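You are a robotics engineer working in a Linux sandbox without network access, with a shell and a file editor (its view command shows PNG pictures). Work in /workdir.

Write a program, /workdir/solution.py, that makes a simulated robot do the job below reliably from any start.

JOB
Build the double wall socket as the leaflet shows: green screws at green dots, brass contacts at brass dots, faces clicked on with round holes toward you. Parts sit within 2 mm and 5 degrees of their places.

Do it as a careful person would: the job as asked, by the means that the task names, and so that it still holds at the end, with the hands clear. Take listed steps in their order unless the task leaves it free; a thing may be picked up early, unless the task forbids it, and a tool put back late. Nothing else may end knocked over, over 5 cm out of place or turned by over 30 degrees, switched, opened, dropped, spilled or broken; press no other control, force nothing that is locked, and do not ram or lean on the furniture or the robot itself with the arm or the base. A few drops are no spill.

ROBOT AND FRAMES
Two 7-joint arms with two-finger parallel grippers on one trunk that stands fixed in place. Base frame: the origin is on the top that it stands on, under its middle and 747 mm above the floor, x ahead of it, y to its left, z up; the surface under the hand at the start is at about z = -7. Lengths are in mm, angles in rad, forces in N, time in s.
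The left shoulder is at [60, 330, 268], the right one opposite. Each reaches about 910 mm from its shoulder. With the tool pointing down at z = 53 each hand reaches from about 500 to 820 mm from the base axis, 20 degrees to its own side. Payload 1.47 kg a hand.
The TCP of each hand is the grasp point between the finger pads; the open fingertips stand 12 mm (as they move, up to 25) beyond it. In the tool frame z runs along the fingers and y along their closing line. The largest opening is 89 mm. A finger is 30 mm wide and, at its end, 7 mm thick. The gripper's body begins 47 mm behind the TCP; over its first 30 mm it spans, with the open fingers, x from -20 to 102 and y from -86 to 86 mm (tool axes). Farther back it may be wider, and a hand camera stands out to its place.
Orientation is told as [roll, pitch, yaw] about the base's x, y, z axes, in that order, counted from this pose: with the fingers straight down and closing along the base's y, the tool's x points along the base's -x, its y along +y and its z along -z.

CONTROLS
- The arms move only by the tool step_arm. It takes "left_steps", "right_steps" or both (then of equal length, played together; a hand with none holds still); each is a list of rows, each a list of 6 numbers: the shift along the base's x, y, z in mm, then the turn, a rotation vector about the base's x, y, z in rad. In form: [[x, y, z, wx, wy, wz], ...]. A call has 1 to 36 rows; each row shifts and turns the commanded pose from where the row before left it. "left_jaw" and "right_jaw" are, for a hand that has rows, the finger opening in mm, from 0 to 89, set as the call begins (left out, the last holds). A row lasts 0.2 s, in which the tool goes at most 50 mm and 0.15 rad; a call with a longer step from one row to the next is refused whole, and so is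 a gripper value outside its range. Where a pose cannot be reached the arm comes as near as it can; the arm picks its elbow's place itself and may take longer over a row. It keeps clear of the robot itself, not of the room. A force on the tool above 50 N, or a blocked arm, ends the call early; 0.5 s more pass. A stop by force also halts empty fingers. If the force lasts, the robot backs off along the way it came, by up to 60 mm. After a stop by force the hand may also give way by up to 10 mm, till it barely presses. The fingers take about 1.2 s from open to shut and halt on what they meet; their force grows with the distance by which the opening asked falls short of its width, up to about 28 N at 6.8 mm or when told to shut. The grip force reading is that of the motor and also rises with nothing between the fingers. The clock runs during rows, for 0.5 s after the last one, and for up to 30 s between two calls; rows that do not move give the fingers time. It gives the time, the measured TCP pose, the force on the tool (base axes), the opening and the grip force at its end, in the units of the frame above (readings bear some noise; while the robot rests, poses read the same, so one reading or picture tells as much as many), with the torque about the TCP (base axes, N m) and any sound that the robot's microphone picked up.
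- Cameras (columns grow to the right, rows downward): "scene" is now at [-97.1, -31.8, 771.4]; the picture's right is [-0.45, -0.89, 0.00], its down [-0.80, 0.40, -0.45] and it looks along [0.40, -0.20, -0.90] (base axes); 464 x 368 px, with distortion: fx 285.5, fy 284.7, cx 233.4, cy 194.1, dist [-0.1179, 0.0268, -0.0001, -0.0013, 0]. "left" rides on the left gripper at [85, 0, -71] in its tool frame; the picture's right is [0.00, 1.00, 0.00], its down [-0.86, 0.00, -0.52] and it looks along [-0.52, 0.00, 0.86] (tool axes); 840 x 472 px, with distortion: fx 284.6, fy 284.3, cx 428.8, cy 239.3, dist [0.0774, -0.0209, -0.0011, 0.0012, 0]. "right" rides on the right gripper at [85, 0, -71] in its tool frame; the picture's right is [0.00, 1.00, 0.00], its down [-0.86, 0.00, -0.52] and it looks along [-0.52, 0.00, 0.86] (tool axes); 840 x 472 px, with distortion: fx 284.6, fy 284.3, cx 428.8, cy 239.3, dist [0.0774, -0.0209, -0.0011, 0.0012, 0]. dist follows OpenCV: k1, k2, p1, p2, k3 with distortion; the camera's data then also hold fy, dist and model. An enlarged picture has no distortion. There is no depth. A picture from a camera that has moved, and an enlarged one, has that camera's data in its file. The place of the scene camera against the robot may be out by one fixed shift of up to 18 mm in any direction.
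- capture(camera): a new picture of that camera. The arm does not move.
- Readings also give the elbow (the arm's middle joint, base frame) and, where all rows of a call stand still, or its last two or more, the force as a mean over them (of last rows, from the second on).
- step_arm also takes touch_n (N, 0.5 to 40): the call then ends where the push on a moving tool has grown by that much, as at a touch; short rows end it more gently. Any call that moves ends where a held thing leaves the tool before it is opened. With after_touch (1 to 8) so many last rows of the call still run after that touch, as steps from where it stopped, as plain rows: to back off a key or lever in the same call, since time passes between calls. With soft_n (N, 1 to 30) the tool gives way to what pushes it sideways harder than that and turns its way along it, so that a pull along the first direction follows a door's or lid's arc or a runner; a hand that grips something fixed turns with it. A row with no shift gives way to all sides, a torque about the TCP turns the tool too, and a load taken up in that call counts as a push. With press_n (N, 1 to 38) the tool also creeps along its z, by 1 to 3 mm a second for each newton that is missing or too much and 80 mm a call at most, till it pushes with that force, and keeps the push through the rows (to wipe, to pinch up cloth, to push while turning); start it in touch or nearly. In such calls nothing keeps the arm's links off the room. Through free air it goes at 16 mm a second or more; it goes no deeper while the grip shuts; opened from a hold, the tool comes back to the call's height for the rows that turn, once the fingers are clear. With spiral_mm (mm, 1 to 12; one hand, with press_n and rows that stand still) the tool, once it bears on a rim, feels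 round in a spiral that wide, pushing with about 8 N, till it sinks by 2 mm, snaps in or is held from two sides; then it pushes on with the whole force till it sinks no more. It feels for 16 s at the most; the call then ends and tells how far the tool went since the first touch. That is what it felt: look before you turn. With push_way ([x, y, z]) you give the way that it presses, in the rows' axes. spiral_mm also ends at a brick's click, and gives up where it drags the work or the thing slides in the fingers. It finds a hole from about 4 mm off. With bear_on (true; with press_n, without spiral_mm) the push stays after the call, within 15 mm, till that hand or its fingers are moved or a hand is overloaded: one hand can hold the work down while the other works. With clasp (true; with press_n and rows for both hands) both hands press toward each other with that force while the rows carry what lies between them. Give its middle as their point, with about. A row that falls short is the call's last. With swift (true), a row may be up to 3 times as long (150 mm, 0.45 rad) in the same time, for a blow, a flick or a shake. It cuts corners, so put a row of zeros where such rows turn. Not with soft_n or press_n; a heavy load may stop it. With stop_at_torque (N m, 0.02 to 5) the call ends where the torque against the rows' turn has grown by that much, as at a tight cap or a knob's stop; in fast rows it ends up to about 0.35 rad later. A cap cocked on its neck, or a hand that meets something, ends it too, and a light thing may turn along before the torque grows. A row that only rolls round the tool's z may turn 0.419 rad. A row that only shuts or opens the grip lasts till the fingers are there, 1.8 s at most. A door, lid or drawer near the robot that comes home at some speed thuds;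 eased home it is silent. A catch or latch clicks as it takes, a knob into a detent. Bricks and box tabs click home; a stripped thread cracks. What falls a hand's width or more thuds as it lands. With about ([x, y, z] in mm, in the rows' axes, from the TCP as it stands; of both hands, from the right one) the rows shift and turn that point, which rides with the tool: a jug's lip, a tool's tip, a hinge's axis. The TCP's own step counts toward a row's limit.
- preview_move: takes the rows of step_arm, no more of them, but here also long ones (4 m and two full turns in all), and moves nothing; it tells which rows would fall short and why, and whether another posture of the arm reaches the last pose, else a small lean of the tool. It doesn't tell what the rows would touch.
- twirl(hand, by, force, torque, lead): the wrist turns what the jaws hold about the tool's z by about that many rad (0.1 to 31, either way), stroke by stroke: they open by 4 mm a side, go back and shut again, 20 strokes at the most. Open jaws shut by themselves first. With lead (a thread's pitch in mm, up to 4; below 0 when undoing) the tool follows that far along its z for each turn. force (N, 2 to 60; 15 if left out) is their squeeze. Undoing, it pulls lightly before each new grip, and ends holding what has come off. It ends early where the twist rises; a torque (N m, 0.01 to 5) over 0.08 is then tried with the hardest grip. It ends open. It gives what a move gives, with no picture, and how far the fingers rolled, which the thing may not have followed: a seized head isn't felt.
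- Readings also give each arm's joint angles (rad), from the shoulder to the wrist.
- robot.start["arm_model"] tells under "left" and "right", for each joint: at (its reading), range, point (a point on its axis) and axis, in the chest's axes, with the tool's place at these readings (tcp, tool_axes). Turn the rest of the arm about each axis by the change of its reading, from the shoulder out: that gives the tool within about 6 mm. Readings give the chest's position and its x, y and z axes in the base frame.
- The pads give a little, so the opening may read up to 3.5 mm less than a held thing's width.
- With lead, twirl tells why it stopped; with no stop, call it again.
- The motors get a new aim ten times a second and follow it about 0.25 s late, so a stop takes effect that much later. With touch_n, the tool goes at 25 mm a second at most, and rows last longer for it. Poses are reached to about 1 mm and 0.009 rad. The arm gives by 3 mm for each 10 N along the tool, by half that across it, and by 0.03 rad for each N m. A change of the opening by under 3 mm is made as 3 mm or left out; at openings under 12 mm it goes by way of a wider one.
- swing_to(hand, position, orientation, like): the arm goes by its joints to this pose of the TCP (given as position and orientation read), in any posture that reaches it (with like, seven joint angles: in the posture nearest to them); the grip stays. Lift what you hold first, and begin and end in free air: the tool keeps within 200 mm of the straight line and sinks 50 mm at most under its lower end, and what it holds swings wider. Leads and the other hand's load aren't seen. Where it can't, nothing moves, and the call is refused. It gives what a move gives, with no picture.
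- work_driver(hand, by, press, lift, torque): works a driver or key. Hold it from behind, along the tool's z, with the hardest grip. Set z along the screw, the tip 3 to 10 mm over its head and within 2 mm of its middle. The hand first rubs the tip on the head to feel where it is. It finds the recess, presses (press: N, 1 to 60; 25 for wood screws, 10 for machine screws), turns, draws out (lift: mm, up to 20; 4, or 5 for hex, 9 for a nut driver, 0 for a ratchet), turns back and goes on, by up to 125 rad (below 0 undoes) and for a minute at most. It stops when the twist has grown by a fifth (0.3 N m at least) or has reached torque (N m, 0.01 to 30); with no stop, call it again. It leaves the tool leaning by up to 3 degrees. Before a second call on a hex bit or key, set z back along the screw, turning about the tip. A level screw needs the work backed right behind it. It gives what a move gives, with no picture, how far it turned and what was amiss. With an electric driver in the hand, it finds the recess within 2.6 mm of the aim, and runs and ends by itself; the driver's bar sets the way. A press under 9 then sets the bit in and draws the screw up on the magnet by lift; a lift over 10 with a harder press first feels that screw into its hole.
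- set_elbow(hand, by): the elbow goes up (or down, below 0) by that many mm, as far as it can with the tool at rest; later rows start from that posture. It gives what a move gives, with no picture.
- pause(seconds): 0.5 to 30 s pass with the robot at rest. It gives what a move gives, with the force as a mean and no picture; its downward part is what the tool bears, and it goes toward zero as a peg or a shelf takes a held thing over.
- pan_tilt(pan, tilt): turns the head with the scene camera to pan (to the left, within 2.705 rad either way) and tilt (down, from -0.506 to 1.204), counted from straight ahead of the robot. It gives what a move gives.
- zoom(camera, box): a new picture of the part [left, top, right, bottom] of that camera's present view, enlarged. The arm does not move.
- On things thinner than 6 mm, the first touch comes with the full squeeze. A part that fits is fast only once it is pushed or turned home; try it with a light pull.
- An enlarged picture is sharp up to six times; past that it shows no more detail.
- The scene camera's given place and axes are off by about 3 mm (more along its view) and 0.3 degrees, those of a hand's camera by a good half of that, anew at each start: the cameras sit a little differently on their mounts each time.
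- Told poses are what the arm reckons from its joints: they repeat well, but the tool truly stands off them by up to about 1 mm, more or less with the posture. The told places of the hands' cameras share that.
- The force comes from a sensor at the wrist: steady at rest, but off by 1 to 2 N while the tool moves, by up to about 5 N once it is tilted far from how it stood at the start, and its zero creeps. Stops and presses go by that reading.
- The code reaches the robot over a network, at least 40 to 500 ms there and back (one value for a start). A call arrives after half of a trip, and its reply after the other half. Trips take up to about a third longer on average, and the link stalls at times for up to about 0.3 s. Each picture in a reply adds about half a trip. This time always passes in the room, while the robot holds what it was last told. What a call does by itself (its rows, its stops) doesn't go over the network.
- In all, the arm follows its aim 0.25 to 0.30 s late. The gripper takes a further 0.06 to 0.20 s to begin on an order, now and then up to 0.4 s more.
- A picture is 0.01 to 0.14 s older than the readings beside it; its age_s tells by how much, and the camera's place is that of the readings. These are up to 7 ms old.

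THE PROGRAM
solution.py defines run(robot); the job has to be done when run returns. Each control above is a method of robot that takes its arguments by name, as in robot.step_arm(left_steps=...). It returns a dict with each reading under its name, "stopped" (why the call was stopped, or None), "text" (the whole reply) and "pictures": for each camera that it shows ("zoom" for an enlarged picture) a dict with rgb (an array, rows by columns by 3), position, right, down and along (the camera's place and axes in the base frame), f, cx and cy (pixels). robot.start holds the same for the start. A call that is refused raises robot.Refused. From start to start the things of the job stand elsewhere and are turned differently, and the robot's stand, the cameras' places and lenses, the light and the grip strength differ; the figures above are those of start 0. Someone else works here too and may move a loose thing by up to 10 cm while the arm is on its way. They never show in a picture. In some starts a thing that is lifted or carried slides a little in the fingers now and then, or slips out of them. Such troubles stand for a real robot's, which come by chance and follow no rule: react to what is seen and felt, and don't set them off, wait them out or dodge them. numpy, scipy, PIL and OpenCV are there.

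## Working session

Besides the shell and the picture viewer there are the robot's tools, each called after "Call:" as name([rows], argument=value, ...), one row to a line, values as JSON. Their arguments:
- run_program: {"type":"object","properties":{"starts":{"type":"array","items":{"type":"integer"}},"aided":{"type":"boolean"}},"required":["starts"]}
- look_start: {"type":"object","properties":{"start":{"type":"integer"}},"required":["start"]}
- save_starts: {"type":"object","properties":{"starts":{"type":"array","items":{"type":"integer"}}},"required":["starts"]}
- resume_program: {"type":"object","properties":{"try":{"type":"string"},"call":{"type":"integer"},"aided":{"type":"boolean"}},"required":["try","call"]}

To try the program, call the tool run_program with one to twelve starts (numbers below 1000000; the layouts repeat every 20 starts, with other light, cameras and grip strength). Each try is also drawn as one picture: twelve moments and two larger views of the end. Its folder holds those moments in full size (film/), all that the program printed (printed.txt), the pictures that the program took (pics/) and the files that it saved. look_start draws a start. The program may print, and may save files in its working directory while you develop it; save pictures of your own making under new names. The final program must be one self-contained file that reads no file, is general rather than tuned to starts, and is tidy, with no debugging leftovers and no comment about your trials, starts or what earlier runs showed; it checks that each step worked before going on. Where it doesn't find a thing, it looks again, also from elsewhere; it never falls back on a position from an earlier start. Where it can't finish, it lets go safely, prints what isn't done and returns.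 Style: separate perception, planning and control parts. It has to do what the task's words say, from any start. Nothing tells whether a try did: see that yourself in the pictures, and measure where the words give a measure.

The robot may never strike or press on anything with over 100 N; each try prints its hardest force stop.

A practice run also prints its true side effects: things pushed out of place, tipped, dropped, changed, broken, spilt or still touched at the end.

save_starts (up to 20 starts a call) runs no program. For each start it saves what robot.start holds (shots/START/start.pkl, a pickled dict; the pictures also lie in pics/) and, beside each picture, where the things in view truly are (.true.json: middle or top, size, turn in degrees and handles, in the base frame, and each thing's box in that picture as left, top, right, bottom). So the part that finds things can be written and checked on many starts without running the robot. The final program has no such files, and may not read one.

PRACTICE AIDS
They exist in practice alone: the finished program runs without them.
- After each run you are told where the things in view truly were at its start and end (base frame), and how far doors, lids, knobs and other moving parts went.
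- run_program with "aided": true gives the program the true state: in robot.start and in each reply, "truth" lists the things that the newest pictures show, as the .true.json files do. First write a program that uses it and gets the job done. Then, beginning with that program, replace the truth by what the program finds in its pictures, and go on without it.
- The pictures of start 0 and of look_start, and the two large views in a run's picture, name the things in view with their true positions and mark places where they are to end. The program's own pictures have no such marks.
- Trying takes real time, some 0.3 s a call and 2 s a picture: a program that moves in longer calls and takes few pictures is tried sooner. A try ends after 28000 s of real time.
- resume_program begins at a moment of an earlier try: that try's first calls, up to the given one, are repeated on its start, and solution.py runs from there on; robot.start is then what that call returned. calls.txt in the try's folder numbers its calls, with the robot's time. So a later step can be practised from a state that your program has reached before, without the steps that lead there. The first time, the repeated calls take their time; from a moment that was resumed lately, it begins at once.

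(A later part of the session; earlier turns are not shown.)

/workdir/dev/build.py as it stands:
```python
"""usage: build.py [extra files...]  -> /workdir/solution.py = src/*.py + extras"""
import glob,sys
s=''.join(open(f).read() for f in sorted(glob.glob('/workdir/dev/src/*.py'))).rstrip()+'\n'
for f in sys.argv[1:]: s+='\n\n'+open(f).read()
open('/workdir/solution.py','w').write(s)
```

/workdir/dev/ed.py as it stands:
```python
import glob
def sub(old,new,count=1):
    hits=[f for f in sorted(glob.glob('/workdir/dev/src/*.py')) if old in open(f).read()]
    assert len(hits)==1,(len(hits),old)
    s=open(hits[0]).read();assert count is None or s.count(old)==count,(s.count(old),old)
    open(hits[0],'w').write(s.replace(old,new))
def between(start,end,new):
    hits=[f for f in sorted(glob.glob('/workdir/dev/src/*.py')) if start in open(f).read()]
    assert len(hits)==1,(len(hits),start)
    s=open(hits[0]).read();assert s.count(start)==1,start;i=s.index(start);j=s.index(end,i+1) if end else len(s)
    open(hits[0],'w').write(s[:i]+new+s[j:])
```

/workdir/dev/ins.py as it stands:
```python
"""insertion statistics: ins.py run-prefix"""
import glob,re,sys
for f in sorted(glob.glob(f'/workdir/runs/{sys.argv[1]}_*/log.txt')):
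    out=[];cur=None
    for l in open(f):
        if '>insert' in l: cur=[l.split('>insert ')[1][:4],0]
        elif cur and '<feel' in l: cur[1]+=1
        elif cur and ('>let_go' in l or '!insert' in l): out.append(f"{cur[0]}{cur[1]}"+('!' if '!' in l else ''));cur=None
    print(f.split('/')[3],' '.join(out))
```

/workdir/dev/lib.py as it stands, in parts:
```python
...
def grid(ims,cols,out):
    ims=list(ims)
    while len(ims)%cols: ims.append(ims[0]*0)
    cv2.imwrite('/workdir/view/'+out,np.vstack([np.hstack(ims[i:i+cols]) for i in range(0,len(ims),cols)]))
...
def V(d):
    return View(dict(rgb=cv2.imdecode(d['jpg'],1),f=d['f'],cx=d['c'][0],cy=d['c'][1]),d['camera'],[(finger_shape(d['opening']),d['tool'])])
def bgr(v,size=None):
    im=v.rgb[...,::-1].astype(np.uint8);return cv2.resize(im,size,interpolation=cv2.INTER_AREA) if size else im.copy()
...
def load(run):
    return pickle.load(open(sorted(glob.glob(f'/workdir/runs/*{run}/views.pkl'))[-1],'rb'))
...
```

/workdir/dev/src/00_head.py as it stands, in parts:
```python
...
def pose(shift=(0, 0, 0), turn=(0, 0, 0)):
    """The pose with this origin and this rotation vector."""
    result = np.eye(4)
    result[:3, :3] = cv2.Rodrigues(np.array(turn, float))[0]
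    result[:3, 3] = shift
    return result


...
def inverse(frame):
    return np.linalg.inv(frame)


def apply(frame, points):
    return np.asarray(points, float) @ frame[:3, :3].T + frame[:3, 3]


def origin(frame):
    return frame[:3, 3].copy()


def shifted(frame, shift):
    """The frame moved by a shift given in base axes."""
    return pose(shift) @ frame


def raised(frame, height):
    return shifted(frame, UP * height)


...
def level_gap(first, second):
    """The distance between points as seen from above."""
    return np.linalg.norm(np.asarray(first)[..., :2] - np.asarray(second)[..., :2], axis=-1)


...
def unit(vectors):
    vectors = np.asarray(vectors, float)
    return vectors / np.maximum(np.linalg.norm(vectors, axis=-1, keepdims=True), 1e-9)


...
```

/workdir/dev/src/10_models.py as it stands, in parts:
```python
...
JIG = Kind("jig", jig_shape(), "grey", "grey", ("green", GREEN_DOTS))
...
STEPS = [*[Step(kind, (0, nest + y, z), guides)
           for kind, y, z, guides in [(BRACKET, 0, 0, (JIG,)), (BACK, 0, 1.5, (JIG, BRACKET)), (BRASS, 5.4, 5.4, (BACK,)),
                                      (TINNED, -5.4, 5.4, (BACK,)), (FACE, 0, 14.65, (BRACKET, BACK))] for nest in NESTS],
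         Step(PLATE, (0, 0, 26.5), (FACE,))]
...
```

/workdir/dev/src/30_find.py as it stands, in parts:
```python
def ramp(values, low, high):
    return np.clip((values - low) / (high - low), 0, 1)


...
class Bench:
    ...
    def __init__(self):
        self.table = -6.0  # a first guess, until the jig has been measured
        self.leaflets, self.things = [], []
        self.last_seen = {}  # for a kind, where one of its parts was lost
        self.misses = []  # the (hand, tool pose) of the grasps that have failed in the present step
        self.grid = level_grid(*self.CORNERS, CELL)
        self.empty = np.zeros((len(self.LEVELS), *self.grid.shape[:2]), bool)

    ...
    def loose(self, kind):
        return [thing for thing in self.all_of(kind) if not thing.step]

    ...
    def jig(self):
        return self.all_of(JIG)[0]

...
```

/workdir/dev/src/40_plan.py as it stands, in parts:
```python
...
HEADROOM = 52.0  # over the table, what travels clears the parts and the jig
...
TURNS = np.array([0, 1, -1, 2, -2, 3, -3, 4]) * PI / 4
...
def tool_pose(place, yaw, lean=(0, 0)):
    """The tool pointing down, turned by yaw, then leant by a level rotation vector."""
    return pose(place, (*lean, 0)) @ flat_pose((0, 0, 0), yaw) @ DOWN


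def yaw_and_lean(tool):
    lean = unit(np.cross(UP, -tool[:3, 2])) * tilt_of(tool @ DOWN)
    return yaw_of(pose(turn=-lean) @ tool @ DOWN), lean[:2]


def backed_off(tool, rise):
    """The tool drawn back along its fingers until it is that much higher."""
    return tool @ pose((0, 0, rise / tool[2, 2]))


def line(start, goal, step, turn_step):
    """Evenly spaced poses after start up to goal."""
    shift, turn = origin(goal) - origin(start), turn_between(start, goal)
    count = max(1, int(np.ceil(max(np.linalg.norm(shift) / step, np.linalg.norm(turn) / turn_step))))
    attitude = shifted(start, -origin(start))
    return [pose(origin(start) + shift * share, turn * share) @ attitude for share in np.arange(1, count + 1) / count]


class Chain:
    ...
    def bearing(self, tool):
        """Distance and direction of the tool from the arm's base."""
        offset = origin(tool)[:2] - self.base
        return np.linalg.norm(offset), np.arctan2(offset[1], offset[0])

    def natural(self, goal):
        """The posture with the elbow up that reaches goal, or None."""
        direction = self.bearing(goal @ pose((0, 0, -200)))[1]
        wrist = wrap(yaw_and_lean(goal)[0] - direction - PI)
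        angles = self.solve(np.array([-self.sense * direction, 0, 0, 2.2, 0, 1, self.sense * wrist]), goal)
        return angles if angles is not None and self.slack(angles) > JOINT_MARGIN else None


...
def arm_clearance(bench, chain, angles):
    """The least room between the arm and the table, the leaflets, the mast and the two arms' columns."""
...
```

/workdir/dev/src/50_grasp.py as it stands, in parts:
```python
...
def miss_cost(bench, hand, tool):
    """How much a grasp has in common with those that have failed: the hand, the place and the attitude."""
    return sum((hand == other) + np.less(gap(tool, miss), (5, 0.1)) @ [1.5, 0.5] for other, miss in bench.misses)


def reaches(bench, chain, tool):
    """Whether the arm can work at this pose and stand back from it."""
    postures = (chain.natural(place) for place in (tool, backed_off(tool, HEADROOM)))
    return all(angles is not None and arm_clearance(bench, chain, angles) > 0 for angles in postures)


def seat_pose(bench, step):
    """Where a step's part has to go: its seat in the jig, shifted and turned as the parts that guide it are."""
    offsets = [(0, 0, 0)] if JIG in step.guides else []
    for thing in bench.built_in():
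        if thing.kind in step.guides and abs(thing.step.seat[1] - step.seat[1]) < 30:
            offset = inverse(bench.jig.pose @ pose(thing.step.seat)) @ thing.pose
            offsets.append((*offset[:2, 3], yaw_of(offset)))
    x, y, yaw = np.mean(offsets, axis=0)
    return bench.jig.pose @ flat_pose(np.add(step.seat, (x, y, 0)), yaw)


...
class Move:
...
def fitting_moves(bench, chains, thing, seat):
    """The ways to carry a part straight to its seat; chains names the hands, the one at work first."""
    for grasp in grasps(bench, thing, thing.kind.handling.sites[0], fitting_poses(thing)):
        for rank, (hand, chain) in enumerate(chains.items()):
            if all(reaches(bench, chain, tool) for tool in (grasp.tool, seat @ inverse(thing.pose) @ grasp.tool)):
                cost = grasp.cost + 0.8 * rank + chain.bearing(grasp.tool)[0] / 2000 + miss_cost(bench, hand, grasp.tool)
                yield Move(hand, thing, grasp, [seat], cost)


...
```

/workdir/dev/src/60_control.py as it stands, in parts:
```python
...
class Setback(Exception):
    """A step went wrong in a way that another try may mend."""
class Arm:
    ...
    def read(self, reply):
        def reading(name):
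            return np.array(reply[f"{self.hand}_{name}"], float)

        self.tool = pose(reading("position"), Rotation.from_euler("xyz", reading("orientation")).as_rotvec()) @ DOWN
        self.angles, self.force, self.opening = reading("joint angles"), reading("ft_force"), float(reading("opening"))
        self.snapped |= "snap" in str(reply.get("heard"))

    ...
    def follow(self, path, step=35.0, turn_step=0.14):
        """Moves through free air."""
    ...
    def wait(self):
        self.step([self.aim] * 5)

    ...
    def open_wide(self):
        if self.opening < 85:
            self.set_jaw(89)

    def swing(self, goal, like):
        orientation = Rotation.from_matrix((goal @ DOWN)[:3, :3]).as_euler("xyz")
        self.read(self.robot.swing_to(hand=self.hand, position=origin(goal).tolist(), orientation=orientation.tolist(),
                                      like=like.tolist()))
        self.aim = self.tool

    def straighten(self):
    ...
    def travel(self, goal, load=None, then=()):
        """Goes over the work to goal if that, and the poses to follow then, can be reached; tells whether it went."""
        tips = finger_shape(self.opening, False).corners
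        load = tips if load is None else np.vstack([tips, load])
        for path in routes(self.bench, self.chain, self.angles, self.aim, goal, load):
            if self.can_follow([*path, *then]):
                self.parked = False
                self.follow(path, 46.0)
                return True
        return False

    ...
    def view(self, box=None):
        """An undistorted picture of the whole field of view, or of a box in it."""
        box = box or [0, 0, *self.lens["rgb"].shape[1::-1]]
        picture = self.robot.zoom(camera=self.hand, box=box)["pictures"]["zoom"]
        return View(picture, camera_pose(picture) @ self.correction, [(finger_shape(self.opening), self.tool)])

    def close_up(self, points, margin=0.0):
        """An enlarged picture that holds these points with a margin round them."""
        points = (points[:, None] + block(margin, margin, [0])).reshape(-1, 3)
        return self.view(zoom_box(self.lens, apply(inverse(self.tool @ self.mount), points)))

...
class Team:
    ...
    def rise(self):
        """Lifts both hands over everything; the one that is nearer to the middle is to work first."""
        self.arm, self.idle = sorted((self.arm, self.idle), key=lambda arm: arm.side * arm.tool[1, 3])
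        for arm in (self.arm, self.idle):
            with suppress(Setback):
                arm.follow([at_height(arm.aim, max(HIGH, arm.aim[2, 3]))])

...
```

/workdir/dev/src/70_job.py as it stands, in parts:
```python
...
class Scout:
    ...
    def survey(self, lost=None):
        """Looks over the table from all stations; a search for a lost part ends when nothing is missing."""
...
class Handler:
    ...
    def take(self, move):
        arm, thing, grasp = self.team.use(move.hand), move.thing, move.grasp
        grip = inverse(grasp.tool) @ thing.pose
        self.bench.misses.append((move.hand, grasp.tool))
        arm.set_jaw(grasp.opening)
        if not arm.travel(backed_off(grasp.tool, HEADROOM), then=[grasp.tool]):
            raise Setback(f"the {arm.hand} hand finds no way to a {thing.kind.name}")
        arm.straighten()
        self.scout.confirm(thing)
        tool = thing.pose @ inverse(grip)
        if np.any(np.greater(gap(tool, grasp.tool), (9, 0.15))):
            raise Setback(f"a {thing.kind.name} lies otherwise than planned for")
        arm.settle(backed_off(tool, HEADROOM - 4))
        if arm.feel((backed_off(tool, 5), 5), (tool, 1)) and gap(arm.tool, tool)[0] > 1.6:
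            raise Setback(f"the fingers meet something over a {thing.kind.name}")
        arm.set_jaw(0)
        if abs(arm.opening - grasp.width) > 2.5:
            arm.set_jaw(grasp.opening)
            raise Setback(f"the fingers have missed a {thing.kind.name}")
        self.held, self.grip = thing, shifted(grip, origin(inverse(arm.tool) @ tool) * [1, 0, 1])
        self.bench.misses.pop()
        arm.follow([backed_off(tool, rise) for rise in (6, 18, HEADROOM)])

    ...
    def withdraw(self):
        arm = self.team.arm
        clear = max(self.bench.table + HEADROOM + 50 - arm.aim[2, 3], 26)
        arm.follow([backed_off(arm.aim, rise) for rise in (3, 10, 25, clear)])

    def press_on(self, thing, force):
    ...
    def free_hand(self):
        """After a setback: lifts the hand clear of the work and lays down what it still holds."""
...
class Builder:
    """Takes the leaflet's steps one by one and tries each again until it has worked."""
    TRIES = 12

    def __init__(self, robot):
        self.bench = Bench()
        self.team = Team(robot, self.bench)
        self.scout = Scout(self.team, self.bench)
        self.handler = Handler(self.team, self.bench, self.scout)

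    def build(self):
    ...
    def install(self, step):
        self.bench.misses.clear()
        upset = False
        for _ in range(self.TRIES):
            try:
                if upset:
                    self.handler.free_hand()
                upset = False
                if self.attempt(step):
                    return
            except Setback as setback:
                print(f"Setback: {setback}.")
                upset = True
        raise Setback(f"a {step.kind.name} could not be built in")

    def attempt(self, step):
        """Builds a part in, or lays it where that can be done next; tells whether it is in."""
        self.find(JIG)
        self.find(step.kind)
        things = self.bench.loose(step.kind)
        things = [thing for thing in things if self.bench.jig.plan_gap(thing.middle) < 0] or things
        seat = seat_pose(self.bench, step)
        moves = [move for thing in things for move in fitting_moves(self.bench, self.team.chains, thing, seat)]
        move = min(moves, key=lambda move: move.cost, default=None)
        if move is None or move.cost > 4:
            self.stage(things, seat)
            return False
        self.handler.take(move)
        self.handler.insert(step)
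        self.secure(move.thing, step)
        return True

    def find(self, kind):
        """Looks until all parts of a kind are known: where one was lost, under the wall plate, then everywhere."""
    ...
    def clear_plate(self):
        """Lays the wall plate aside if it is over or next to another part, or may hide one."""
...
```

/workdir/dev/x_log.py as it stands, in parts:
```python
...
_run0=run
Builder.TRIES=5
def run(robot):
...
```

```bash
cd /workdir/dev; cat > e.py <<'E'
from ed import *
between("def reaches(bench, chain, tool):","def seat_pose",'''def reach_cost(bench, chain, tool):
    """How cramped it is for the arm to work at this pose and to stand back from it; infinite where it can't."""
    least = np.inf
    for place in (tool, backed_off(tool, HEADROOM)):
        angles = chain.natural(place)
        least = -1 if angles is None else min(least, arm_clearance(bench, chain, angles))
        if least < 0:
            return np.inf
    return 1.5 * ramp(least, 35, 0)


def reaches(bench, chain, tool):
    return np.isfinite(reach_cost(bench, chain, tool))


''')
sub('''            if all(reaches(bench, chain, tool) for tool in (grasp.tool, seat @ inverse(thing.pose) @ grasp.tool)):
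                cost = grasp.cost + 0.8 * rank + chain.bearing(grasp.tool)[0] / 2000 + miss_cost(bench, hand, grasp.tool)
                yield Move(hand, thing, grasp, [seat], cost)
''','''            cost = sum(reach_cost(bench, chain, tool) for tool in (grasp.tool, seat @ inverse(thing.pose) @ grasp.tool))
            if np.isfinite(cost):
                yield Move(hand, thing, grasp, [seat], cost + grasp.cost + 0.6 * rank + miss_cost(bench, hand, grasp.tool))
''')
sub("        self.bench.misses.pop()\n","        self.bench.misses.clear()\n")
sub("        self.bench.misses.clear()\n        upset = False","        upset = False")
sub("that have failed in the present step","that have failed since the last good one")
sub('''        self.read(self.robot.swing_to(hand=self.hand, position=origin(goal).tolist(), orientation=orientation.tolist(),
                                      like=like.tolist()))
        self.aim = self.tool
''','''        reply = self.robot.swing_to(hand=self.hand, position=origin(goal).tolist(), orientation=orientation.tolist(),
                                    like=like.tolist())
        self.read(reply)
        self.aim = self.tool
        if reply["stopped"]:
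            raise Setback(reply["stopped"])
''')
sub('''        load = tips if load is None else np.vstack([tips, load])
''','''        step, load = (46.0, tips) if load is None else (25.0, np.vstack([tips, load]))
''')
sub("self.follow(path, 46.0)","self.follow(path, step)")
sub('''        clear = max(self.bench.table + HEADROOM + 50 - arm.aim[2, 3], 26)
        arm.follow([backed_off(arm.aim, rise) for rise in (3, 10, 25, clear)])
''','''        rise = self.bench.table + HEADROOM + 55 - arm.aim[2, 3]
        if rise > 0:
            arm.follow([backed_off(arm.aim, share * rise) for share in (0.05, 0.15, 0.4, 1)])
''')
sub('''        self.find(JIG)
        self.find(step.kind)
''','''        for kind in (JIG, *self.bench.last_seen, step.kind):
            self.find(kind)
''')
sub("move.cost > 4","move.cost > 5")
sub("TRIES = 12","TRIES = 20")
E
python3 e.py; sed -i 's/^Builder.TRIES=5/Builder.TRIES=10/' x_log.py
cat > x_drop.py <<'E'
# data harness: drops every part somewhere on its way and takes pictures of it
def _drop(robot):
    b=Builder(robot);b.team.rise();b.scout.survey();bench=b.bench
    rng=np.random.default_rng(int(abs(robot.start['left_position'][0]*10+robot.start['pictures']['scene']['position'][0]*100)))
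    try: b.clear_plate()
    except Setback: b.handler.free_hand()
    data=[];done=[]
    for step in [STEPS[i] for i in (4,0,6,2,8,1,5,7,10)]:
        try:
            seat=bench.jig.pose@pose(step.seat)
            moves=[m for t in bench.loose(step.kind) for m in fitting_moves(bench,b.team.chains,t,seat)]
            if not moves: continue
            m=min(moves,key=lambda m:m.cost);b.handler.take(m);arm=b.team.arm
            tool=seat@inverse(b.handler.grip);tool=raised(tool,bench.table+HEADROOM-apply(seat,step.kind.shape.corners)[:,2].min())
            P=line(arm.aim,tool,3,.03);k=int(len(P)*rng.uniform(.1,1));g=P[k]@pose(turn=(rng.normal()*.12,rng.normal()*.2,0))
            if not arm.travel(g,apply(b.handler.grip,step.kind.shape.corners)): pass
            arm.step([shifted(arm.aim,unit(origin(tool)-origin(P[0]))*12)],**{arm.hand+'_jaw':float(arm.opening+14)})
        except Setback as e: print(e)
        arm=b.team.arm
        if not b.handler.held: b.handler.withdraw();continue
        th=b.handler.held;th.pose=arm.tool@b.handler.grip;b.handler.held=None;bench.things.remove(th);point=th.middle
        arm.wait();b.handler.withdraw();arm.open_wide()
        above=np.r_[point[:2],bench.table+170];idx=[]
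        for yaw in yaw_and_lean(arm.aim)[0]+np.array([0,2.1]):
            goals=(tool_pose(above,yaw+turn)@pose((back,0,0)) for back in (0,90) for turn in TURNS[:3])
            if any(reaches(bench,arm.chain,goal) and arm.travel(goal) for goal in goals):
                idx.append(len(_views));arm.view()
                arm.close_up(np.r_[point[:2],bench.table+10][None],75)
                tr=min(_S['truth'],key=lambda t:level_gap(t.get('middle',t.get('top')),point)+1000*(step.kind.name.split()[-1] not in t['name'] or 'zinc' in t['name']))
                mid=np.array(tr.get('middle',tr.get('top')),float)
                arm.close_up(mid[None],step.kind.shape.radius+8)
        data.append(dict(kind=step.kind.name,point=point,idx=idx,held=th.pose))
        pickle.dump(data,open('drops.pkl','wb'))
_run0=_drop
E
python3 build.py x_log.py x_drop.py; python3 -c "
import json;d=json.load(open('/workdir/shots/0/pics/000_scene.true.json'));print(str(d)[:1500])"
```

```text
{'time_s': 0.0, 'things': [{'name': 'socket bracket', 'centre': [331.0, -28.0, 3.0], 'size': [106.0, 33.0, 20.0], 'yaw': -36.0, 'tilt': 180, 'foot_top_z': [-7.0, 14.0], 'box': [156, 175, 174, 208]}, {'name': 'socket back', 'centre': [435.0, 137.0, 1.0], 'size': [63.0, 34.0, 16.0], 'yaw': -6.0, 'tilt': 0, 'foot_top_z': [-7.0, 9.0], 'box': [98, 177, 113, 199]}, {'name': 'brass contact', 'centre': [217.0, -330.0, 8.0], 'size': [48.0, 4.0, 18.0], 'yaw': -10.0, 'tilt': 0, 'foot_top_z': [-1.0, 17.0], 'box': [269, 174, 276, 189]}, {'name': 'tinned contact', 'centre': [206.0, -389.0, 8.0], 'size': [48.0, 4.0, 18.0], 'yaw': -10.0, 'tilt': 0, 'foot_top_z': [-1.0, 17.0], 'box': [287, 169, 294, 185]}, {'name': 'socket bracket', 'centre': [264.0, 107.0, 3.0], 'size': [106.0, 33.0, 20.0], 'yaw': -176.0, 'tilt': 180, 'foot_top_z':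 [-7.0, 14.0], 'box': [118, 212, 142, 248]}, {'name': 'socket back', 'centre': [112.0, -144.0, 1.0], 'size': [63.0, 34.0, 16.0], 'yaw': 61.0, 'tilt': 0, 'foot_top_z': [-7.0, 9.0], 'box': [222, 232, 245, 245]}, {'name': 'brass contact', 'centre': [211.0, -359.0, 8.0], 'size': [48.0, 4.0, 18.0], 'yaw': -10.0, 'tilt': 0, 'foot_top_z': [-1.0, 17.0], 'box': [278, 171, 286, 187]}, {'name': 'tinned contact', 'centre': [200.0, -418.0, 8.0], 'size': [48.0, 4.0, 18.0], 'yaw': -10.0, 'tilt': 0, 'foot_top_z': [-1.0, 17.0]}, {'name': 'wall plate', 'centre': [201.0, -551.0, 16.0], 'size': [120.0, 116.0, 6.0], 'yaw': 47.0, 'tilt': 1, 'foot_top_z': [12.0, 20.0]}, {'name': 'socket 
```

```bash
cd /workdir/dev; sed -i "s/t.get('middle',t.get('top'))/t['centre']/; s/tr.get('middle',tr.get('top'))/tr['centre']/" x_drop.py
python3 - <<'E'
s=open('x_drop.py').read()
s=s.replace("            m=min(moves,key=lambda m:m.cost);b.handler.take(m)","            m=min(moves,key=lambda m:m.cost);b.handler.take(m)")
s=s.replace("or 'zinc' in t['name']))","or 'zinc' in t['name'])+500*any(level_gap(t['centre'],q)<4 for q in done+[x.middle for x in bench.things]))")
s=s.replace("        data.append(dict(kind=step.kind.name,point=point,idx=idx,held=th.pose))","        if idx: data.append(dict(kind=step.kind.name,point=point,idx=idx,held=th.pose,truth=tr));done.append(mid)")
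open('x_drop.py','w').write(s)
import json;d=json.load(open('/workdir/shots/0/pics/000_scene.true.json'));print([(t['name'],list(t)[1]) for t in d['things']][9:])
E
python3 build.py x_log.py x_drop.py; python3 -c "import ast;ast.parse(open('/workdir/solution.py').read())"
```

```text
[('socket face', 'centre'), ('socket face', 'centre'), ('zinc bracket', 'centre'), ('leaflet', 'centre'), ('zinc bracket', 'centre'), ('bare zinc bracket', 'centre'), ('zinc bracket', 'centre')]
```

Call:
run_program(starts=[40,41,42,44,46,47,48,52,54,55], aided=true)

```text
start 40: the program ran to its end; ended at 364 s after 240 calls; force stops 0; side effects: none; picture: runs/019_start40/film.png
truly, at the start (base frame, mm): socket bracket middle [331.0, -28.0, 8.0], turned -36.0 degrees; socket back middle [435.0, 137.0, 5.0], turned -6.0 degrees; brass contact middle [217.0, -330.0, 12.0], turned -10.0 degrees; tinned contact middle [206.0, -389.0, 12.0], turned -10.0 degrees; socket bracket middle [264.0, 107.0, 8.0], turned -176.0 degrees; socket back middle [112.0, -144.0, 5.0], turned 61.0 degrees; brass contact middle [211.0, -359.0, 12.0], turned -10.0 degrees; tinned contact middle [200.0, -418.0, 12.0], turned -10.0 degrees; wall plate middle [201.0, -551.0, 20.0], turned 47.0 degrees; socket face middle [158.0, -493.0, 7.0], turned 157.0 degrees; socket face middle [447.0, 12.0, 7.0], turned 109.0 degrees; zinc bracket middle [143.0, -639.0, 8.0], turned -79.0 degrees; zinc bracket middle [222.0, -627.0, 8.0], turned 87.0 degrees; leaflet middle [588.0, -275.0, 130.0], turned -101.0 degrees; bare zinc bracket middle [305.0, -819.0, 8.0], turned -7.0 degrees; zinc bracket middle [329.0, -742.0, 8.0], turned 178.0 degrees
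truly, at the end (base frame, mm): socket bracket middle [346.0, -75.0, 8.0], turned -37.0 degrees; socket back middle [330.0, -87.0, 5.0], turned -10.0 degrees; brass contact middle [242.0, -288.0, -1.0], turned -56.0 degrees; tinned contact middle [206.0, -389.0, 12.0], turned -10.0 degrees; socket bracket middle [278.0, -20.0, 7.0], turned -149.0 degrees; socket back middle [112.0, -144.0, 5.0], turned 61.0 degrees; brass contact middle [211.0, -359.0, 12.0], turned -10.0 degrees; tinned contact middle [200.0, -418.0, 12.0], turned -10.0 degrees; wall plate middle [324.0, -131.0, 29.0], turned -101.0 degrees; socket face middle [158.0, -493.0, 7.0], turned 157.0 degrees; socket face middle [443.0, 87.0, 7.0], turned 108.0 degrees; leaflet middle [588.0, -275.0, 130.0], turned -101.0 degrees; zinc bracket middle [143.0, -639.0, 8.0], turned -79.0 degrees; zinc bracket middle [222.0, -627.0, 8.0], turned 87.0 degrees; zinc bracket middle [329.0, -742.0, 8.0], turned 178.0 degrees; bare zinc bracket middle [305.0, -819.0, 8.0], turned -7.0 degrees
the left hand finds no way to a brass contact
a face is no longer where it was
calls 240 views 76 real 360 cpu 17

start 41: the program ran to its end; ended at 472 s after 319 calls; force stops 0; side effects: none; picture: runs/019_start41/film.png
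truly, at the start (base frame, mm): socket bracket middle [154.0, 151.0, 4.0], turned 34.0 degrees; socket back middle [422.0, -50.0, 1.0], turned 25.0 degrees; tinned contact middle [203.0, -181.0, 8.0], turned -4.0 degrees; socket bracket middle [219.0, 255.0, 4.0], turned 178.0 degrees; socket back middle [459.0, 370.0, 1.0], turned -78.0 degrees; brass contact middle [206.0, -151.0, 8.0], turned -4.0 degrees; tinned contact middle [201.0, -211.0, 8.0], turned -4.0 degrees; wall plate middle [307.0, -186.0, 14.0], turned -85.0 degrees; socket face middle [70.0, -225.0, 3.0], turned 151.0 degrees; socket face middle [440.0, 180.0, 3.0], turned 57.0 degrees; leaflet middle [589.0, 15.0, 126.0], turned -95.0 degrees
truly, at the end (base frame, mm): socket bracket middle [201.0, 177.0, 4.0], turned 88.0 degrees; socket back middle [422.0, -50.0, 1.0], turned 25.0 degrees; brass contact middle [222.0, -91.0, -5.0], turned -17.0 degrees; tinned contact middle [230.0, -55.0, -2.0], turned -9.0 degrees; socket bracket middle [250.0, 57.0, 25.0], turned -48.0 degrees; socket back middle [438.0, 316.0, 1.0], turned -97.0 degrees; brass contact middle [247.0, 21.0, 14.0], turned -4.0 degrees; tinned contact middle [253.0, 5.0, 8.0], turned -4.0 degrees; wall plate middle [270.0, -39.0, 16.0], turned -106.0 degrees; socket face middle [70.0, -225.0, 3.0], turned 151.0 degrees; socket face middle [355.0, 95.0, 3.0], turned 56.0 degrees; leaflet middle [589.0, 15.0, 126.0], turned -95.0 degrees; zinc bracket middle [336.0, -678.0, 4.0], turned -10.0 degrees; zinc bracket middle [323.0, -852.0, 4.0], turned 170.0 degrees; bare zinc bracket middle [347.0, -598.0, 4.0], turned -1.0 degrees
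calls 319 views 101 real 454 cpu 13

start 42: the program ran to its end; ended at 506 s after 294 calls; force stops 0; side effects: none; picture: runs/019_start42/film.png
truly, at the start (base frame, mm): socket bracket middle [194.0, 91.0, 6.0], turned -29.0 degrees; socket back middle [429.0, -163.0, 4.0], turned 173.0 degrees; brass contact middle [242.0, -185.0, 11.0], turned -11.0 degrees; tinned contact middle [231.0, -244.0, 11.0], turned -11.0 degrees; socket bracket middle [385.0, 123.0, 6.0], turned 159.0 degrees; socket back middle [430.0, -30.0, 4.0], turned 74.0 degrees; brass contact middle [236.0, -214.0, 11.0], turned -11.0 degrees; tinned contact middle [225.0, -273.0, 11.0], turned -11.0 degrees; wall plate middle [144.0, -171.0, -2.0], turned 74.0 degrees; socket face middle [186.0, -365.0, 5.0], turned -32.0 degrees; socket face middle [172.0, 5.0, 5.0], turned 51.0 degrees; leaflet middle [588.0, -214.0, 128.0], turned -102.0 degrees; zinc bracket middle [361.0, -509.0, 6.0], turned 3.0 degrees; zinc bracket middle [349.0, -599.0, 6.0], turned 177.0 degrees; zinc bracket middle [241.0, -501.0, 6.0], turned 71.0 degrees; bare zinc bracket middle [323.0, -675.0, 6.0], turned -8.0 degrees
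truly, at the end (base frame, mm): socket bracket middle [239.0, 38.0, 15.0], turned -21.0 degrees; socket back middle [421.0, -132.0, 4.0], turned -178.0 degrees; brass contact middle [291.0, -68.0, 11.0], turned 125.0 degrees; tinned contact middle [311.0, -34.0, 10.0], turned 62.0 degrees; socket bracket middle [339.0, 74.0, 6.0], turned 98.0 degrees; socket back middle [430.0, -30.0, 4.0], turned 74.0 degrees; brass contact middle [305.0, -68.0, 14.0], turned 160.0 degrees; tinned contact middle [283.0, -135.0, -2.0], turned 170.0 degrees; wall plate middle [291.0, 281.0, -2.0], turned -56.0 degrees; socket face middle [186.0, -365.0, 5.0], turned -32.0 degrees; socket face middle [200.0, 3.0, 5.0], turned 17.0 degrees; leaflet middle [588.0, -214.0, 128.0], turned -102.0 degrees; zinc bracket middle [303.0, -753.0, 6.0], turned -17.0 degrees; bare zinc bracket middle [323.0, -675.0, 6.0], turned -8.0 degrees; zinc bracket middle [161.0, -490.0, 6.0], turned -95.0 degrees; zinc bracket middle [241.0, -501.0, 6.0], turned 71.0 degrees
calls 294 views 97 real 484 cpu 13

start 44: the program ran to its end; ended at 445 s after 349 calls; force stops 0; side effects: none; picture: runs/019_start44/film.png
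truly, at the start (base frame, mm): socket bracket middle [467.0, 386.0, 9.0], turned -14.0 degrees; socket back middle [494.0, 259.0, 7.0], turned -87.0 degrees; brass contact middle [308.0, 145.0, 14.0], turned -14.0 degrees; tinned contact middle [293.0, 87.0, 14.0], turned -14.0 degrees; socket bracket middle [353.0, 449.0, 9.0], turned 143.0 degrees; socket back middle [606.0, 521.0, 7.0], turned 79.0 degrees; brass contact middle [301.0, 116.0, 14.0], turned -14.0 degrees; tinned contact middle [286.0, 58.0, 14.0], turned -14.0 degrees; wall plate middle [189.0, -48.0, 13.0], turned 125.0 degrees; socket face middle [252.0, -58.0, 8.0], turned 89.0 degrees; zinc bracket middle [410.0, -185.0, 9.0], turned 0.0 degrees; zinc bracket middle [290.0, -170.0, 9.0], turned 68.0 degrees; leaflet middle [667.0, 210.0, 131.0], turned -101.0 degrees; zinc bracket middle [211.0, -155.0, 9.0], turned -98.0 degrees
truly, at the end (base frame, mm): socket bracket middle [388.0, 313.0, 34.0], turned 11.0 degrees; socket back middle [470.0, 273.0, 7.0], turned -104.0 degrees; brass contact middle [337.0, 181.0, 1.0], turned 71.0 degrees; tinned contact middle [340.0, 224.0, 11.0], turned 43.0 degrees; socket bracket middle [371.0, 336.0, 28.0], turned 8.0 degrees; socket back middle [606.0, 521.0, 7.0], turned 79.0 degrees; brass contact middle [377.0, 310.0, 14.0], turned 168.0 degrees; tinned contact middle [321.0, 196.0, 1.0], turned 67.0 degrees; wall plate middle [532.0, -59.0, 1.0], turned 76.0 degrees; socket face middle [377.0, 176.0, 8.0], turned 47.0 degrees; zinc bracket middle [410.0, -185.0, 9.0], turned 0.0 degrees; zinc bracket middle [392.0, -274.0, 9.0], turned 174.0 degrees; zinc bracket middle [290.0, -170.0, 9.0], turned 68.0 degrees; leaflet middle [667.0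, 210.0, 131.0], turned -101.0 degrees; zinc bracket middle [211.0, -155.0, 9.0], turned -98.0 degrees; zinc bracket middle [133.0, -785.0, 9.0], turned -112.0 degrees
calls 349 views 128 real 490 cpu 23

start 46: the program ran to its end; ended at 503 s after 297 calls; force stops 0; side effects: none; picture: runs/019_start46/film.png
truly, at the start (base frame, mm): socket bracket middle [209.0, 87.0, 2.0], turned 13.0 degrees; socket back middle [397.0, 279.0, 0.0], turned -27.0 degrees; brass contact middle [302.0, -248.0, 7.0], turned 3.0 degrees; tinned contact middle [305.0, -308.0, 7.0], turned 3.0 degrees; socket bracket middle [376.0, 77.0, 2.0], turned -162.0 degrees; socket back middle [400.0, 166.0, 0.0], turned -59.0 degrees; brass contact middle [304.0, -278.0, 7.0], turned 3.0 degrees; tinned contact middle [307.0, -338.0, 7.0], turned 3.0 degrees; wall plate middle [463.0, -216.0, 5.0], turned -144.0 degrees; socket face middle [317.0, -390.0, 1.0], turned 26.0 degrees; socket face middle [149.0, 231.0, 1.0], turned -133.0 degrees; leaflet middle [653.0, -69.0, 124.0], turned -86.0 degrees; zinc bracket middle [497.0, -534.0, 2.0], turned 17.0 degrees; zinc bracket middle [378.0, -555.0, 2.0], turned 85.0 degrees; zinc bracket middle [299.0, -564.0, 2.0], turned -81.0 degrees; zinc bracket middle [507.0, -623.0, 2.0], turned -169.0 degrees
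truly, at the end (base frame, mm): socket bracket middle [241.0, -9.0, 2.0], turned 20.0 degrees; socket back middle [397.0, 279.0, 0.0], turned -27.0 degrees; brass contact middle [343.0, -182.0, -6.0], turned 13.0 degrees; tinned contact middle [305.0, -310.0, 7.0], turned 3.0 degrees; socket bracket middle [323.0, -67.0, 19.0], turned -12.0 degrees; socket back middle [357.0, 53.0, 0.0], turned -34.0 degrees; brass contact middle [304.0, -278.0, 7.0], turned 2.0 degrees; tinned contact middle [312.0, -132.0, 22.0], turned 0.0 degrees; wall plate middle [453.0, -201.0, -3.0], turned -150.0 degrees; socket face middle [322.0, -111.0, 27.0], turned -8.0 degrees; socket face middle [149.0, 231.0, 1.0], turned -133.0 degrees; leaflet middle [653.0, -69.0, 124.0], turned -86.0 degrees; zinc bracket middle [497.0, -534.0, 2.0], turned 17.0 degrees; zinc bracket middle [378.0, -555.0, 2.0], turned 85.0 degrees; zinc bracket middle [299.0, -564.0, 2.0], turned -81.0 degrees
stopped in row 4 (right hand): the held thing left the tool; the commanded pose is now the measured one
calls 297 views 96 real 518 cpu 11

start 47: the program ran to its end; ended at 605 s after 324 calls; force stops 0; side effects: none; picture: runs/019_start47/film.png
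truly, at the start (base frame, mm): socket bracket middle [229.0, 111.0, 6.0], turned 25.0 degrees; socket back middle [445.0, -130.0, 4.0], turned 178.0 degrees; socket bracket middle [220.0, 190.0, 6.0], turned 173.0 degrees; socket back middle [485.0, 177.0, 4.0], turned 135.0 degrees; tinned contact middle [251.0, -269.0, 11.0], turned -8.0 degrees; wall plate middle [275.0, -415.0, 15.0], turned -158.0 degrees; socket face middle [252.0, -336.0, 5.0], turned -20.0 degrees; socket face middle [457.0, -20.0, 5.0], turned -140.0 degrees; leaflet middle [616.0, -102.0, 128.0], turned -100.0 degrees; zinc bracket middle [344.0, -506.0, 6.0], turned -11.0 degrees; zinc bracket middle [391.0, -588.0, 6.0], turned 180.0 degrees; bare zinc bracket middle [370.0, -665.0, 6.0], turned -5.0 degrees; zinc bracket middle [353.0, -744.0, 6.0], turned -14.0 degrees
truly, at the end (base frame, mm): socket bracket middle [260.0, 97.0, 6.0], turned 7.0 degrees; socket back middle [445.0, -130.0, 4.0], turned 178.0 degrees; brass contact middle [314.0, -75.0, 10.0], turned -98.0 degrees; tinned contact middle [293.0, -86.0, 11.0], turned 61.0 degrees; socket bracket middle [325.0, 2.0, 20.0], turned -51.0 degrees; socket back middle [319.0, -3.0, 26.0], turned 2.0 degrees; brass contact middle [298.0, -51.0, 21.0], turned -170.0 degrees; tinned contact middle [297.0, -189.0, 3.0], turned 65.0 degrees; wall plate middle [432.0, -273.0, 14.0], turned 82.0 degrees; socket face middle [252.0, -336.0, 5.0], turned -20.0 degrees; socket face middle [334.0, -5.0, 46.0], turned -27.0 degrees; leaflet middle [616.0, -102.0, 128.0], turned -100.0 degrees; zinc bracket middle [344.0, -506.0, 6.0], turned -11.0 degrees; zinc bracket middle [229.0, -468.0, 6.0], turned 57.0 degrees; zinc bracket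 middle [154.0, -439.0, 6.0], turned -109.0 degrees; zinc bracket middle [391.0, -588.0, 6.0], turned 180.0 degrees
calls 324 views 104 real 547 cpu 14

start 48: the program ran to its end; ended at 318 s after 218 calls; force stops 0; side effects: none; picture: runs/019_start48/film.png
truly, at the start (base frame, mm): socket bracket middle [197.0, 174.0, 5.0], turned -3.0 degrees; socket back middle [390.0, 343.0, 3.0], turned 95.0 degrees; brass contact middle [230.0, -131.0, 10.0], turned -7.0 degrees; tinned contact middle [222.0, -190.0, 10.0], turned -7.0 degrees; socket bracket middle [308.0, 239.0, 5.0], turned -168.0 degrees; socket back middle [391.0, 70.0, 3.0], turned -121.0 degrees; brass contact middle [226.0, -161.0, 10.0], turned -7.0 degrees; tinned contact middle [219.0, -220.0, 10.0], turned -7.0 degrees; wall plate middle [269.0, -321.0, -2.0], turned 154.0 degrees; socket face middle [51.0, -207.0, 4.0], turned -163.0 degrees; socket face middle [148.0, 71.0, 4.0], turned -144.0 degrees; leaflet middle [564.0, 28.0, 128.0], turned -107.0 degrees; zinc bracket middle [372.0, -446.0, 5.0], turned 7.0 degrees; zinc bracket middle [257.0, -447.0, 5.0], turned 80.0 degrees; zinc bracket middle [366.0, -535.0, 5.0], turned -179.0 degrees; zinc bracket middle [177.0, -449.0, 5.0], turned -86.0 degrees
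truly, at the end (base frame, mm): 
Traceback (most recent call last):
  File "solution.py", line 1867, in run
    try: _run0(_Spy(robot))
         ~~~~~^^^^^^^^^^^^^
  File "solution.py", line 1902, in _drop
    tr=min(_S['truth'],key=lambda t:level_gap(t['centre'],point)+1000*(step.kind.name.split()[-1] not in t['name'] or 'zinc' in t['name'])+500*any(level_gap(t['centre'],q)<4 for q in done+[x.middle for x in bench.things]))
ValueError: min() iterable argument is empty

calls 218 views 70 real 313 cpu 12

start 52: the program ran to its end; ended at 512 s after 326 calls; force stops 0; side effects: none; picture: runs/019_start52/film.png
truly, at the start (base frame, mm): socket bracket middle [383.0, 338.0, 5.0], turned -5.0 degrees; socket back middle [461.0, 397.0, 2.0], turned 18.0 degrees; brass contact middle [275.0, 73.0, 9.0], turned -9.0 degrees; tinned contact middle [266.0, 14.0, 9.0], turned -9.0 degrees; socket bracket middle [355.0, 459.0, 5.0], turned -154.0 degrees; brass contact middle [270.0, 44.0, 9.0], turned -9.0 degrees; tinned contact middle [261.0, -16.0, 9.0], turned -9.0 degrees; wall plate middle [199.0, -123.0, 9.0], turned -35.0 degrees; socket face middle [423.0, -141.0, 4.0], turned -102.0 degrees; socket face middle [291.0, 583.0, 4.0], turned -178.0 degrees; leaflet middle [658.0, 175.0, 127.0], turned -98.0 degrees; zinc bracket middle [273.0, -216.0, 5.0], turned 70.0 degrees; zinc bracket middle [407.0, -246.0, 5.0], turned 5.0 degrees; zinc bracket middle [193.0, -205.0, 5.0], turned -96.0 degrees
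truly, at the end (base frame, mm): socket bracket middle [360.0, 321.0, 4.0], turned -15.0 degrees; socket back middle [383.0, 348.0, 2.0], turned 20.0 degrees; brass contact middle [327.0, 207.0, 8.0], turned -120.0 degrees; tinned contact middle [317.0, 179.0, 15.0], turned -163.0 degrees; socket bracket middle [327.0, 206.0, 21.0], turned -8.0 degrees; socket back middle [215.0, 481.0, 2.0], turned 47.0 degrees; brass contact middle [313.0, 149.0, 4.0], turned -134.0 degrees; tinned contact middle [332.0, 244.0, 9.0], turned 180.0 degrees; wall plate middle [288.0, 139.0, 23.0], turned -92.0 degrees; socket face middle [377.0, 96.0, 4.0], turned -44.0 degrees; socket face middle [291.0, 583.0, 4.0], turned -178.0 degrees; leaflet middle [658.0, 175.0, 127.0], turned -98.0 degrees; zinc bracket middle [273.0, -216.0, 5.0], turned 70.0 degrees; zinc bracket middle [193.0, -205.0, 5.0], turned -96.0 degrees; zinc bracket middle [187.0, -870.0, 5.0], turned -107.0 degrees; zinc bracket middle [328.0, -745.0, 5.0], turned -19.0 degrees
calls 326 views 122 real 509 cpu 20

start 54: the program ran to its end; ended at 440 s after 305 calls; force stops 0; side effects: none; picture: runs/019_start54/film.png
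truly, at the start (base frame, mm): socket bracket middle [176.0, 39.0, 6.0], turned 9.0 degrees; socket back middle [481.0, 73.0, 4.0], turned 136.0 degrees; brass contact middle [246.0, -226.0, 11.0], turned -10.0 degrees; tinned contact middle [235.0, -285.0, 11.0], turned -10.0 degrees; socket bracket middle [204.0, 156.0, 6.0], turned -163.0 degrees; socket back middle [436.0, -141.0, 4.0], turned -158.0 degrees; brass contact middle [241.0, -256.0, 11.0], turned -10.0 degrees; tinned contact middle [230.0, -315.0, 11.0], turned -10.0 degrees; wall plate middle [352.0, -308.0, 17.0], turned -76.0 degrees; socket face middle [102.0, -244.0, 5.0], turned -41.0 degrees; socket face middle [434.0, 292.0, 5.0], turned 95.0 degrees; zinc bracket middle [373.0, -548.0, 6.0], turned 4.0 degrees; leaflet middle [627.0, -49.0, 129.0], turned -103.0 degrees; zinc bracket middle [252.0, -542.0, 6.0], turned 72.0 degrees; zinc bracket middle [362.0, -637.0, 6.0], turned 178.0 degrees; bare zinc bracket middle [339.0, -714.0, 6.0], turned -7.0 degrees
truly, at the end (base frame, mm): socket bracket middle [253.0, 110.0, 6.0], turned 24.0 degrees; socket back middle [481.0, 73.0, 4.0], turned 136.0 degrees; brass contact middle [295.0, -125.0, 10.0], turned 103.0 degrees; tinned contact middle [242.0, -223.0, 10.0], turned 51.0 degrees; socket bracket middle [259.0, 16.0, 6.0], turned -132.0 degrees; socket back middle [396.0, -109.0, 4.0], turned -79.0 degrees; brass contact middle [290.0, -102.0, 14.0], turned 171.0 degrees; tinned contact middle [230.0, -315.0, 11.0], turned -10.0 degrees; wall plate middle [344.0, -242.0, 10.0], turned -94.0 degrees; socket face middle [102.0, -244.0, 5.0], turned -41.0 degrees; socket face middle [347.0, 35.0, 5.0], turned 28.0 degrees;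 zinc bracket middle [373.0, -548.0, 6.0], turned 4.0 degrees; zinc bracket middle [252.0, -542.0, 6.0], turned 72.0 degrees; leaflet middle [627.0, -49.0, 129.0], turned -103.0 degrees; zinc bracket middle [172.0, -533.0, 6.0], turned -94.0 degrees; zinc bracket middle [362.0, -637.0, 6.0], turned 178.0 degrees
the left hand finds no way to a tinned contact
calls 305 views 92 real 439 cpu 11

start 55: the program ran to its end; ended at 460 s after 329 calls; force stops 0; side effects: none; picture: runs/019_start55/film.png
truly, at the start (base frame, mm): socket bracket middle [244.0, 313.0, 10.0], turned 31.0 degrees; socket back middle [361.0, 293.0, 8.0], turned -4.0 degrees; brass contact middle [267.0, 42.0, 15.0], turned -11.0 degrees; tinned contact middle [255.0, -17.0, 15.0], turned -11.0 degrees; socket bracket middle [337.0, 388.0, 10.0], turned 176.0 degrees; socket back middle [490.0, 364.0, 8.0], turned 8.0 degrees; brass contact middle [261.0, 13.0, 15.0], turned -11.0 degrees; tinned contact middle [249.0, -46.0, 15.0], turned -11.0 degrees; wall plate middle [196.0, -148.0, 22.0], turned 29.0 degrees; socket face middle [219.0, -126.0, 9.0], turned -20.0 degrees; socket face middle [228.0, 471.0, 9.0], turned -110.0 degrees; leaflet middle [622.0, 49.0, 133.0], turned -107.0 degrees; zinc bracket middle [317.0, -223.0, 10.0], turned 7.0 degrees; zinc bracket middle [197.0, -223.0, 10.0], turned 75.0 degrees
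truly, at the end (base frame, mm): 
Traceback (most recent call last):
  File "solution.py", line 1867, in run
    try: _run0(_Spy(robot))
         ~~~~~^^^^^^^^^^^^^
  File "solution.py", line 1902, in _drop
    tr=min(_S['truth'],key=lambda t:level_gap(t['centre'],point)+1000*(step.kind.name.split()[-1] not in t['name'] or 'zinc' in t['name'])+500*any(level_gap(t['centre'],q)<4 for q in done+[x.middle for x in bench.things]))
ValueError: min() iterable argument is empty

calls 329 views 109 real 495 cpu 17
```

```bash
cd /workdir/dev; cat >> lib.py <<'E'
def drops():
    out=[]
    for r in sorted(glob.glob('/workdir/runs/019_*')):
        o=pickle.load(open(r+'/views.pkl','rb'))
        for d in pickle.load(open(r+'/drops.pkl','rb')): out.append(dict(d,o=o,run=r[-2:]))
    return out
E
cat > t.py <<'E'
from lib import *
D=drops();print(len(D))
import collections
C=collections.defaultdict(list);ims=[]
for n,d in enumerate(D):
    t=d['truth'];tb=d['o'][d['idx'][0]]['table']
    C[d['kind'].split()[-1]].append(f"{n}:t{t['tilt']}/h{t['foot_top_z'][0]-tb:.0f}/d{level_gap(t['centre'],d['point']):.0f}")
    if 'contact' in d['kind']:
        im=bgr(V(d['o'][d['idx'][0]+2]),(380,214))[:,70:310].copy();cv2.putText(im,str(n),(3,16),0,.55,(0,255,255),2);ims.append(im)
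for k,v in C.items(): print(k,' '.join(v))
grid(ims,6,'a.png')
E
python3 t.py
```

```text
78
bracket 0:t177/h1/d16 2:t0/h1/d68 6:t180/h1/d84 10:t124/h2/d4 15:t163/h-4/d14 19:t180/h2/d28 23:t89/h1/d8 27:t170/h17/d9 32:t179/h18/d13 36:t180/h2/d18 41:t169/h14/d11 45:t120/h-5/d24 50:t120/h-7/d15 54:t120/h-9/d69 58:t120/h-9/d132 63:t120/h-8/d128 67:t180/h1/d25 71:t180/h18/d5 75:t153/h7/d9
back 1:t0/h1/d9 8:t0/h1/d28 17:t0/h2/d10 25:t0/h1/d4 34:t0/h2/d15 43:t36/h16/d6 52:t13/h15/d9 56:t0/h0/d28 65:t0/h1/d16 73:t0/h1/d21
contact 3:t90/h1/d6 5:t0/h15/d13 7:t85/h13/d13 11:t0/h1/d5 12:t64/h1/d1 14:t85/h13/d22 16:t84/h13/d17 20:t88/h15/d23 21:t90/h2/d49 22:t84/h12/d8 24:t0/h1/d11 28:t90/h1/d12 29:t90/h1/d24 31:t0/h8/d1 33:t25/h13/d6 37:t90/h2/d84 38:t21/h7/d13 40:t90/h17/d15 42:t90/h17/d9 46:t85/h21/d5 47:t108/h5/d25 49:t90/h14/d10 51:t90/h14/d3 53:t90/h12/d9 55:t94/h12/d10 59:t85/h1/d28 60:t23/h12/d5 62:t90/h13/d20 64:t90/h13/d14 68:t90/h17/d6 70:t90/h1/d17 72:t90/h5/d23 76:t90/h1/d31 77:t100/h1/d52
plate 4:t9/h18/d6 13:t15/h5/d39 30:t0/h1/d2 39:t2/h2/d21 48:t12/h9/d7 61:t14/h7/d17 69:t10/h1/d17
face 9:t0/h1/d21 18:t0/h2/d6 26:t0/h1/d43 35:t22/h15/d10 44:t5/h43/d3 57:t0/h0/d13 66:t0/h1/d5 74:t180/h1/d80
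```

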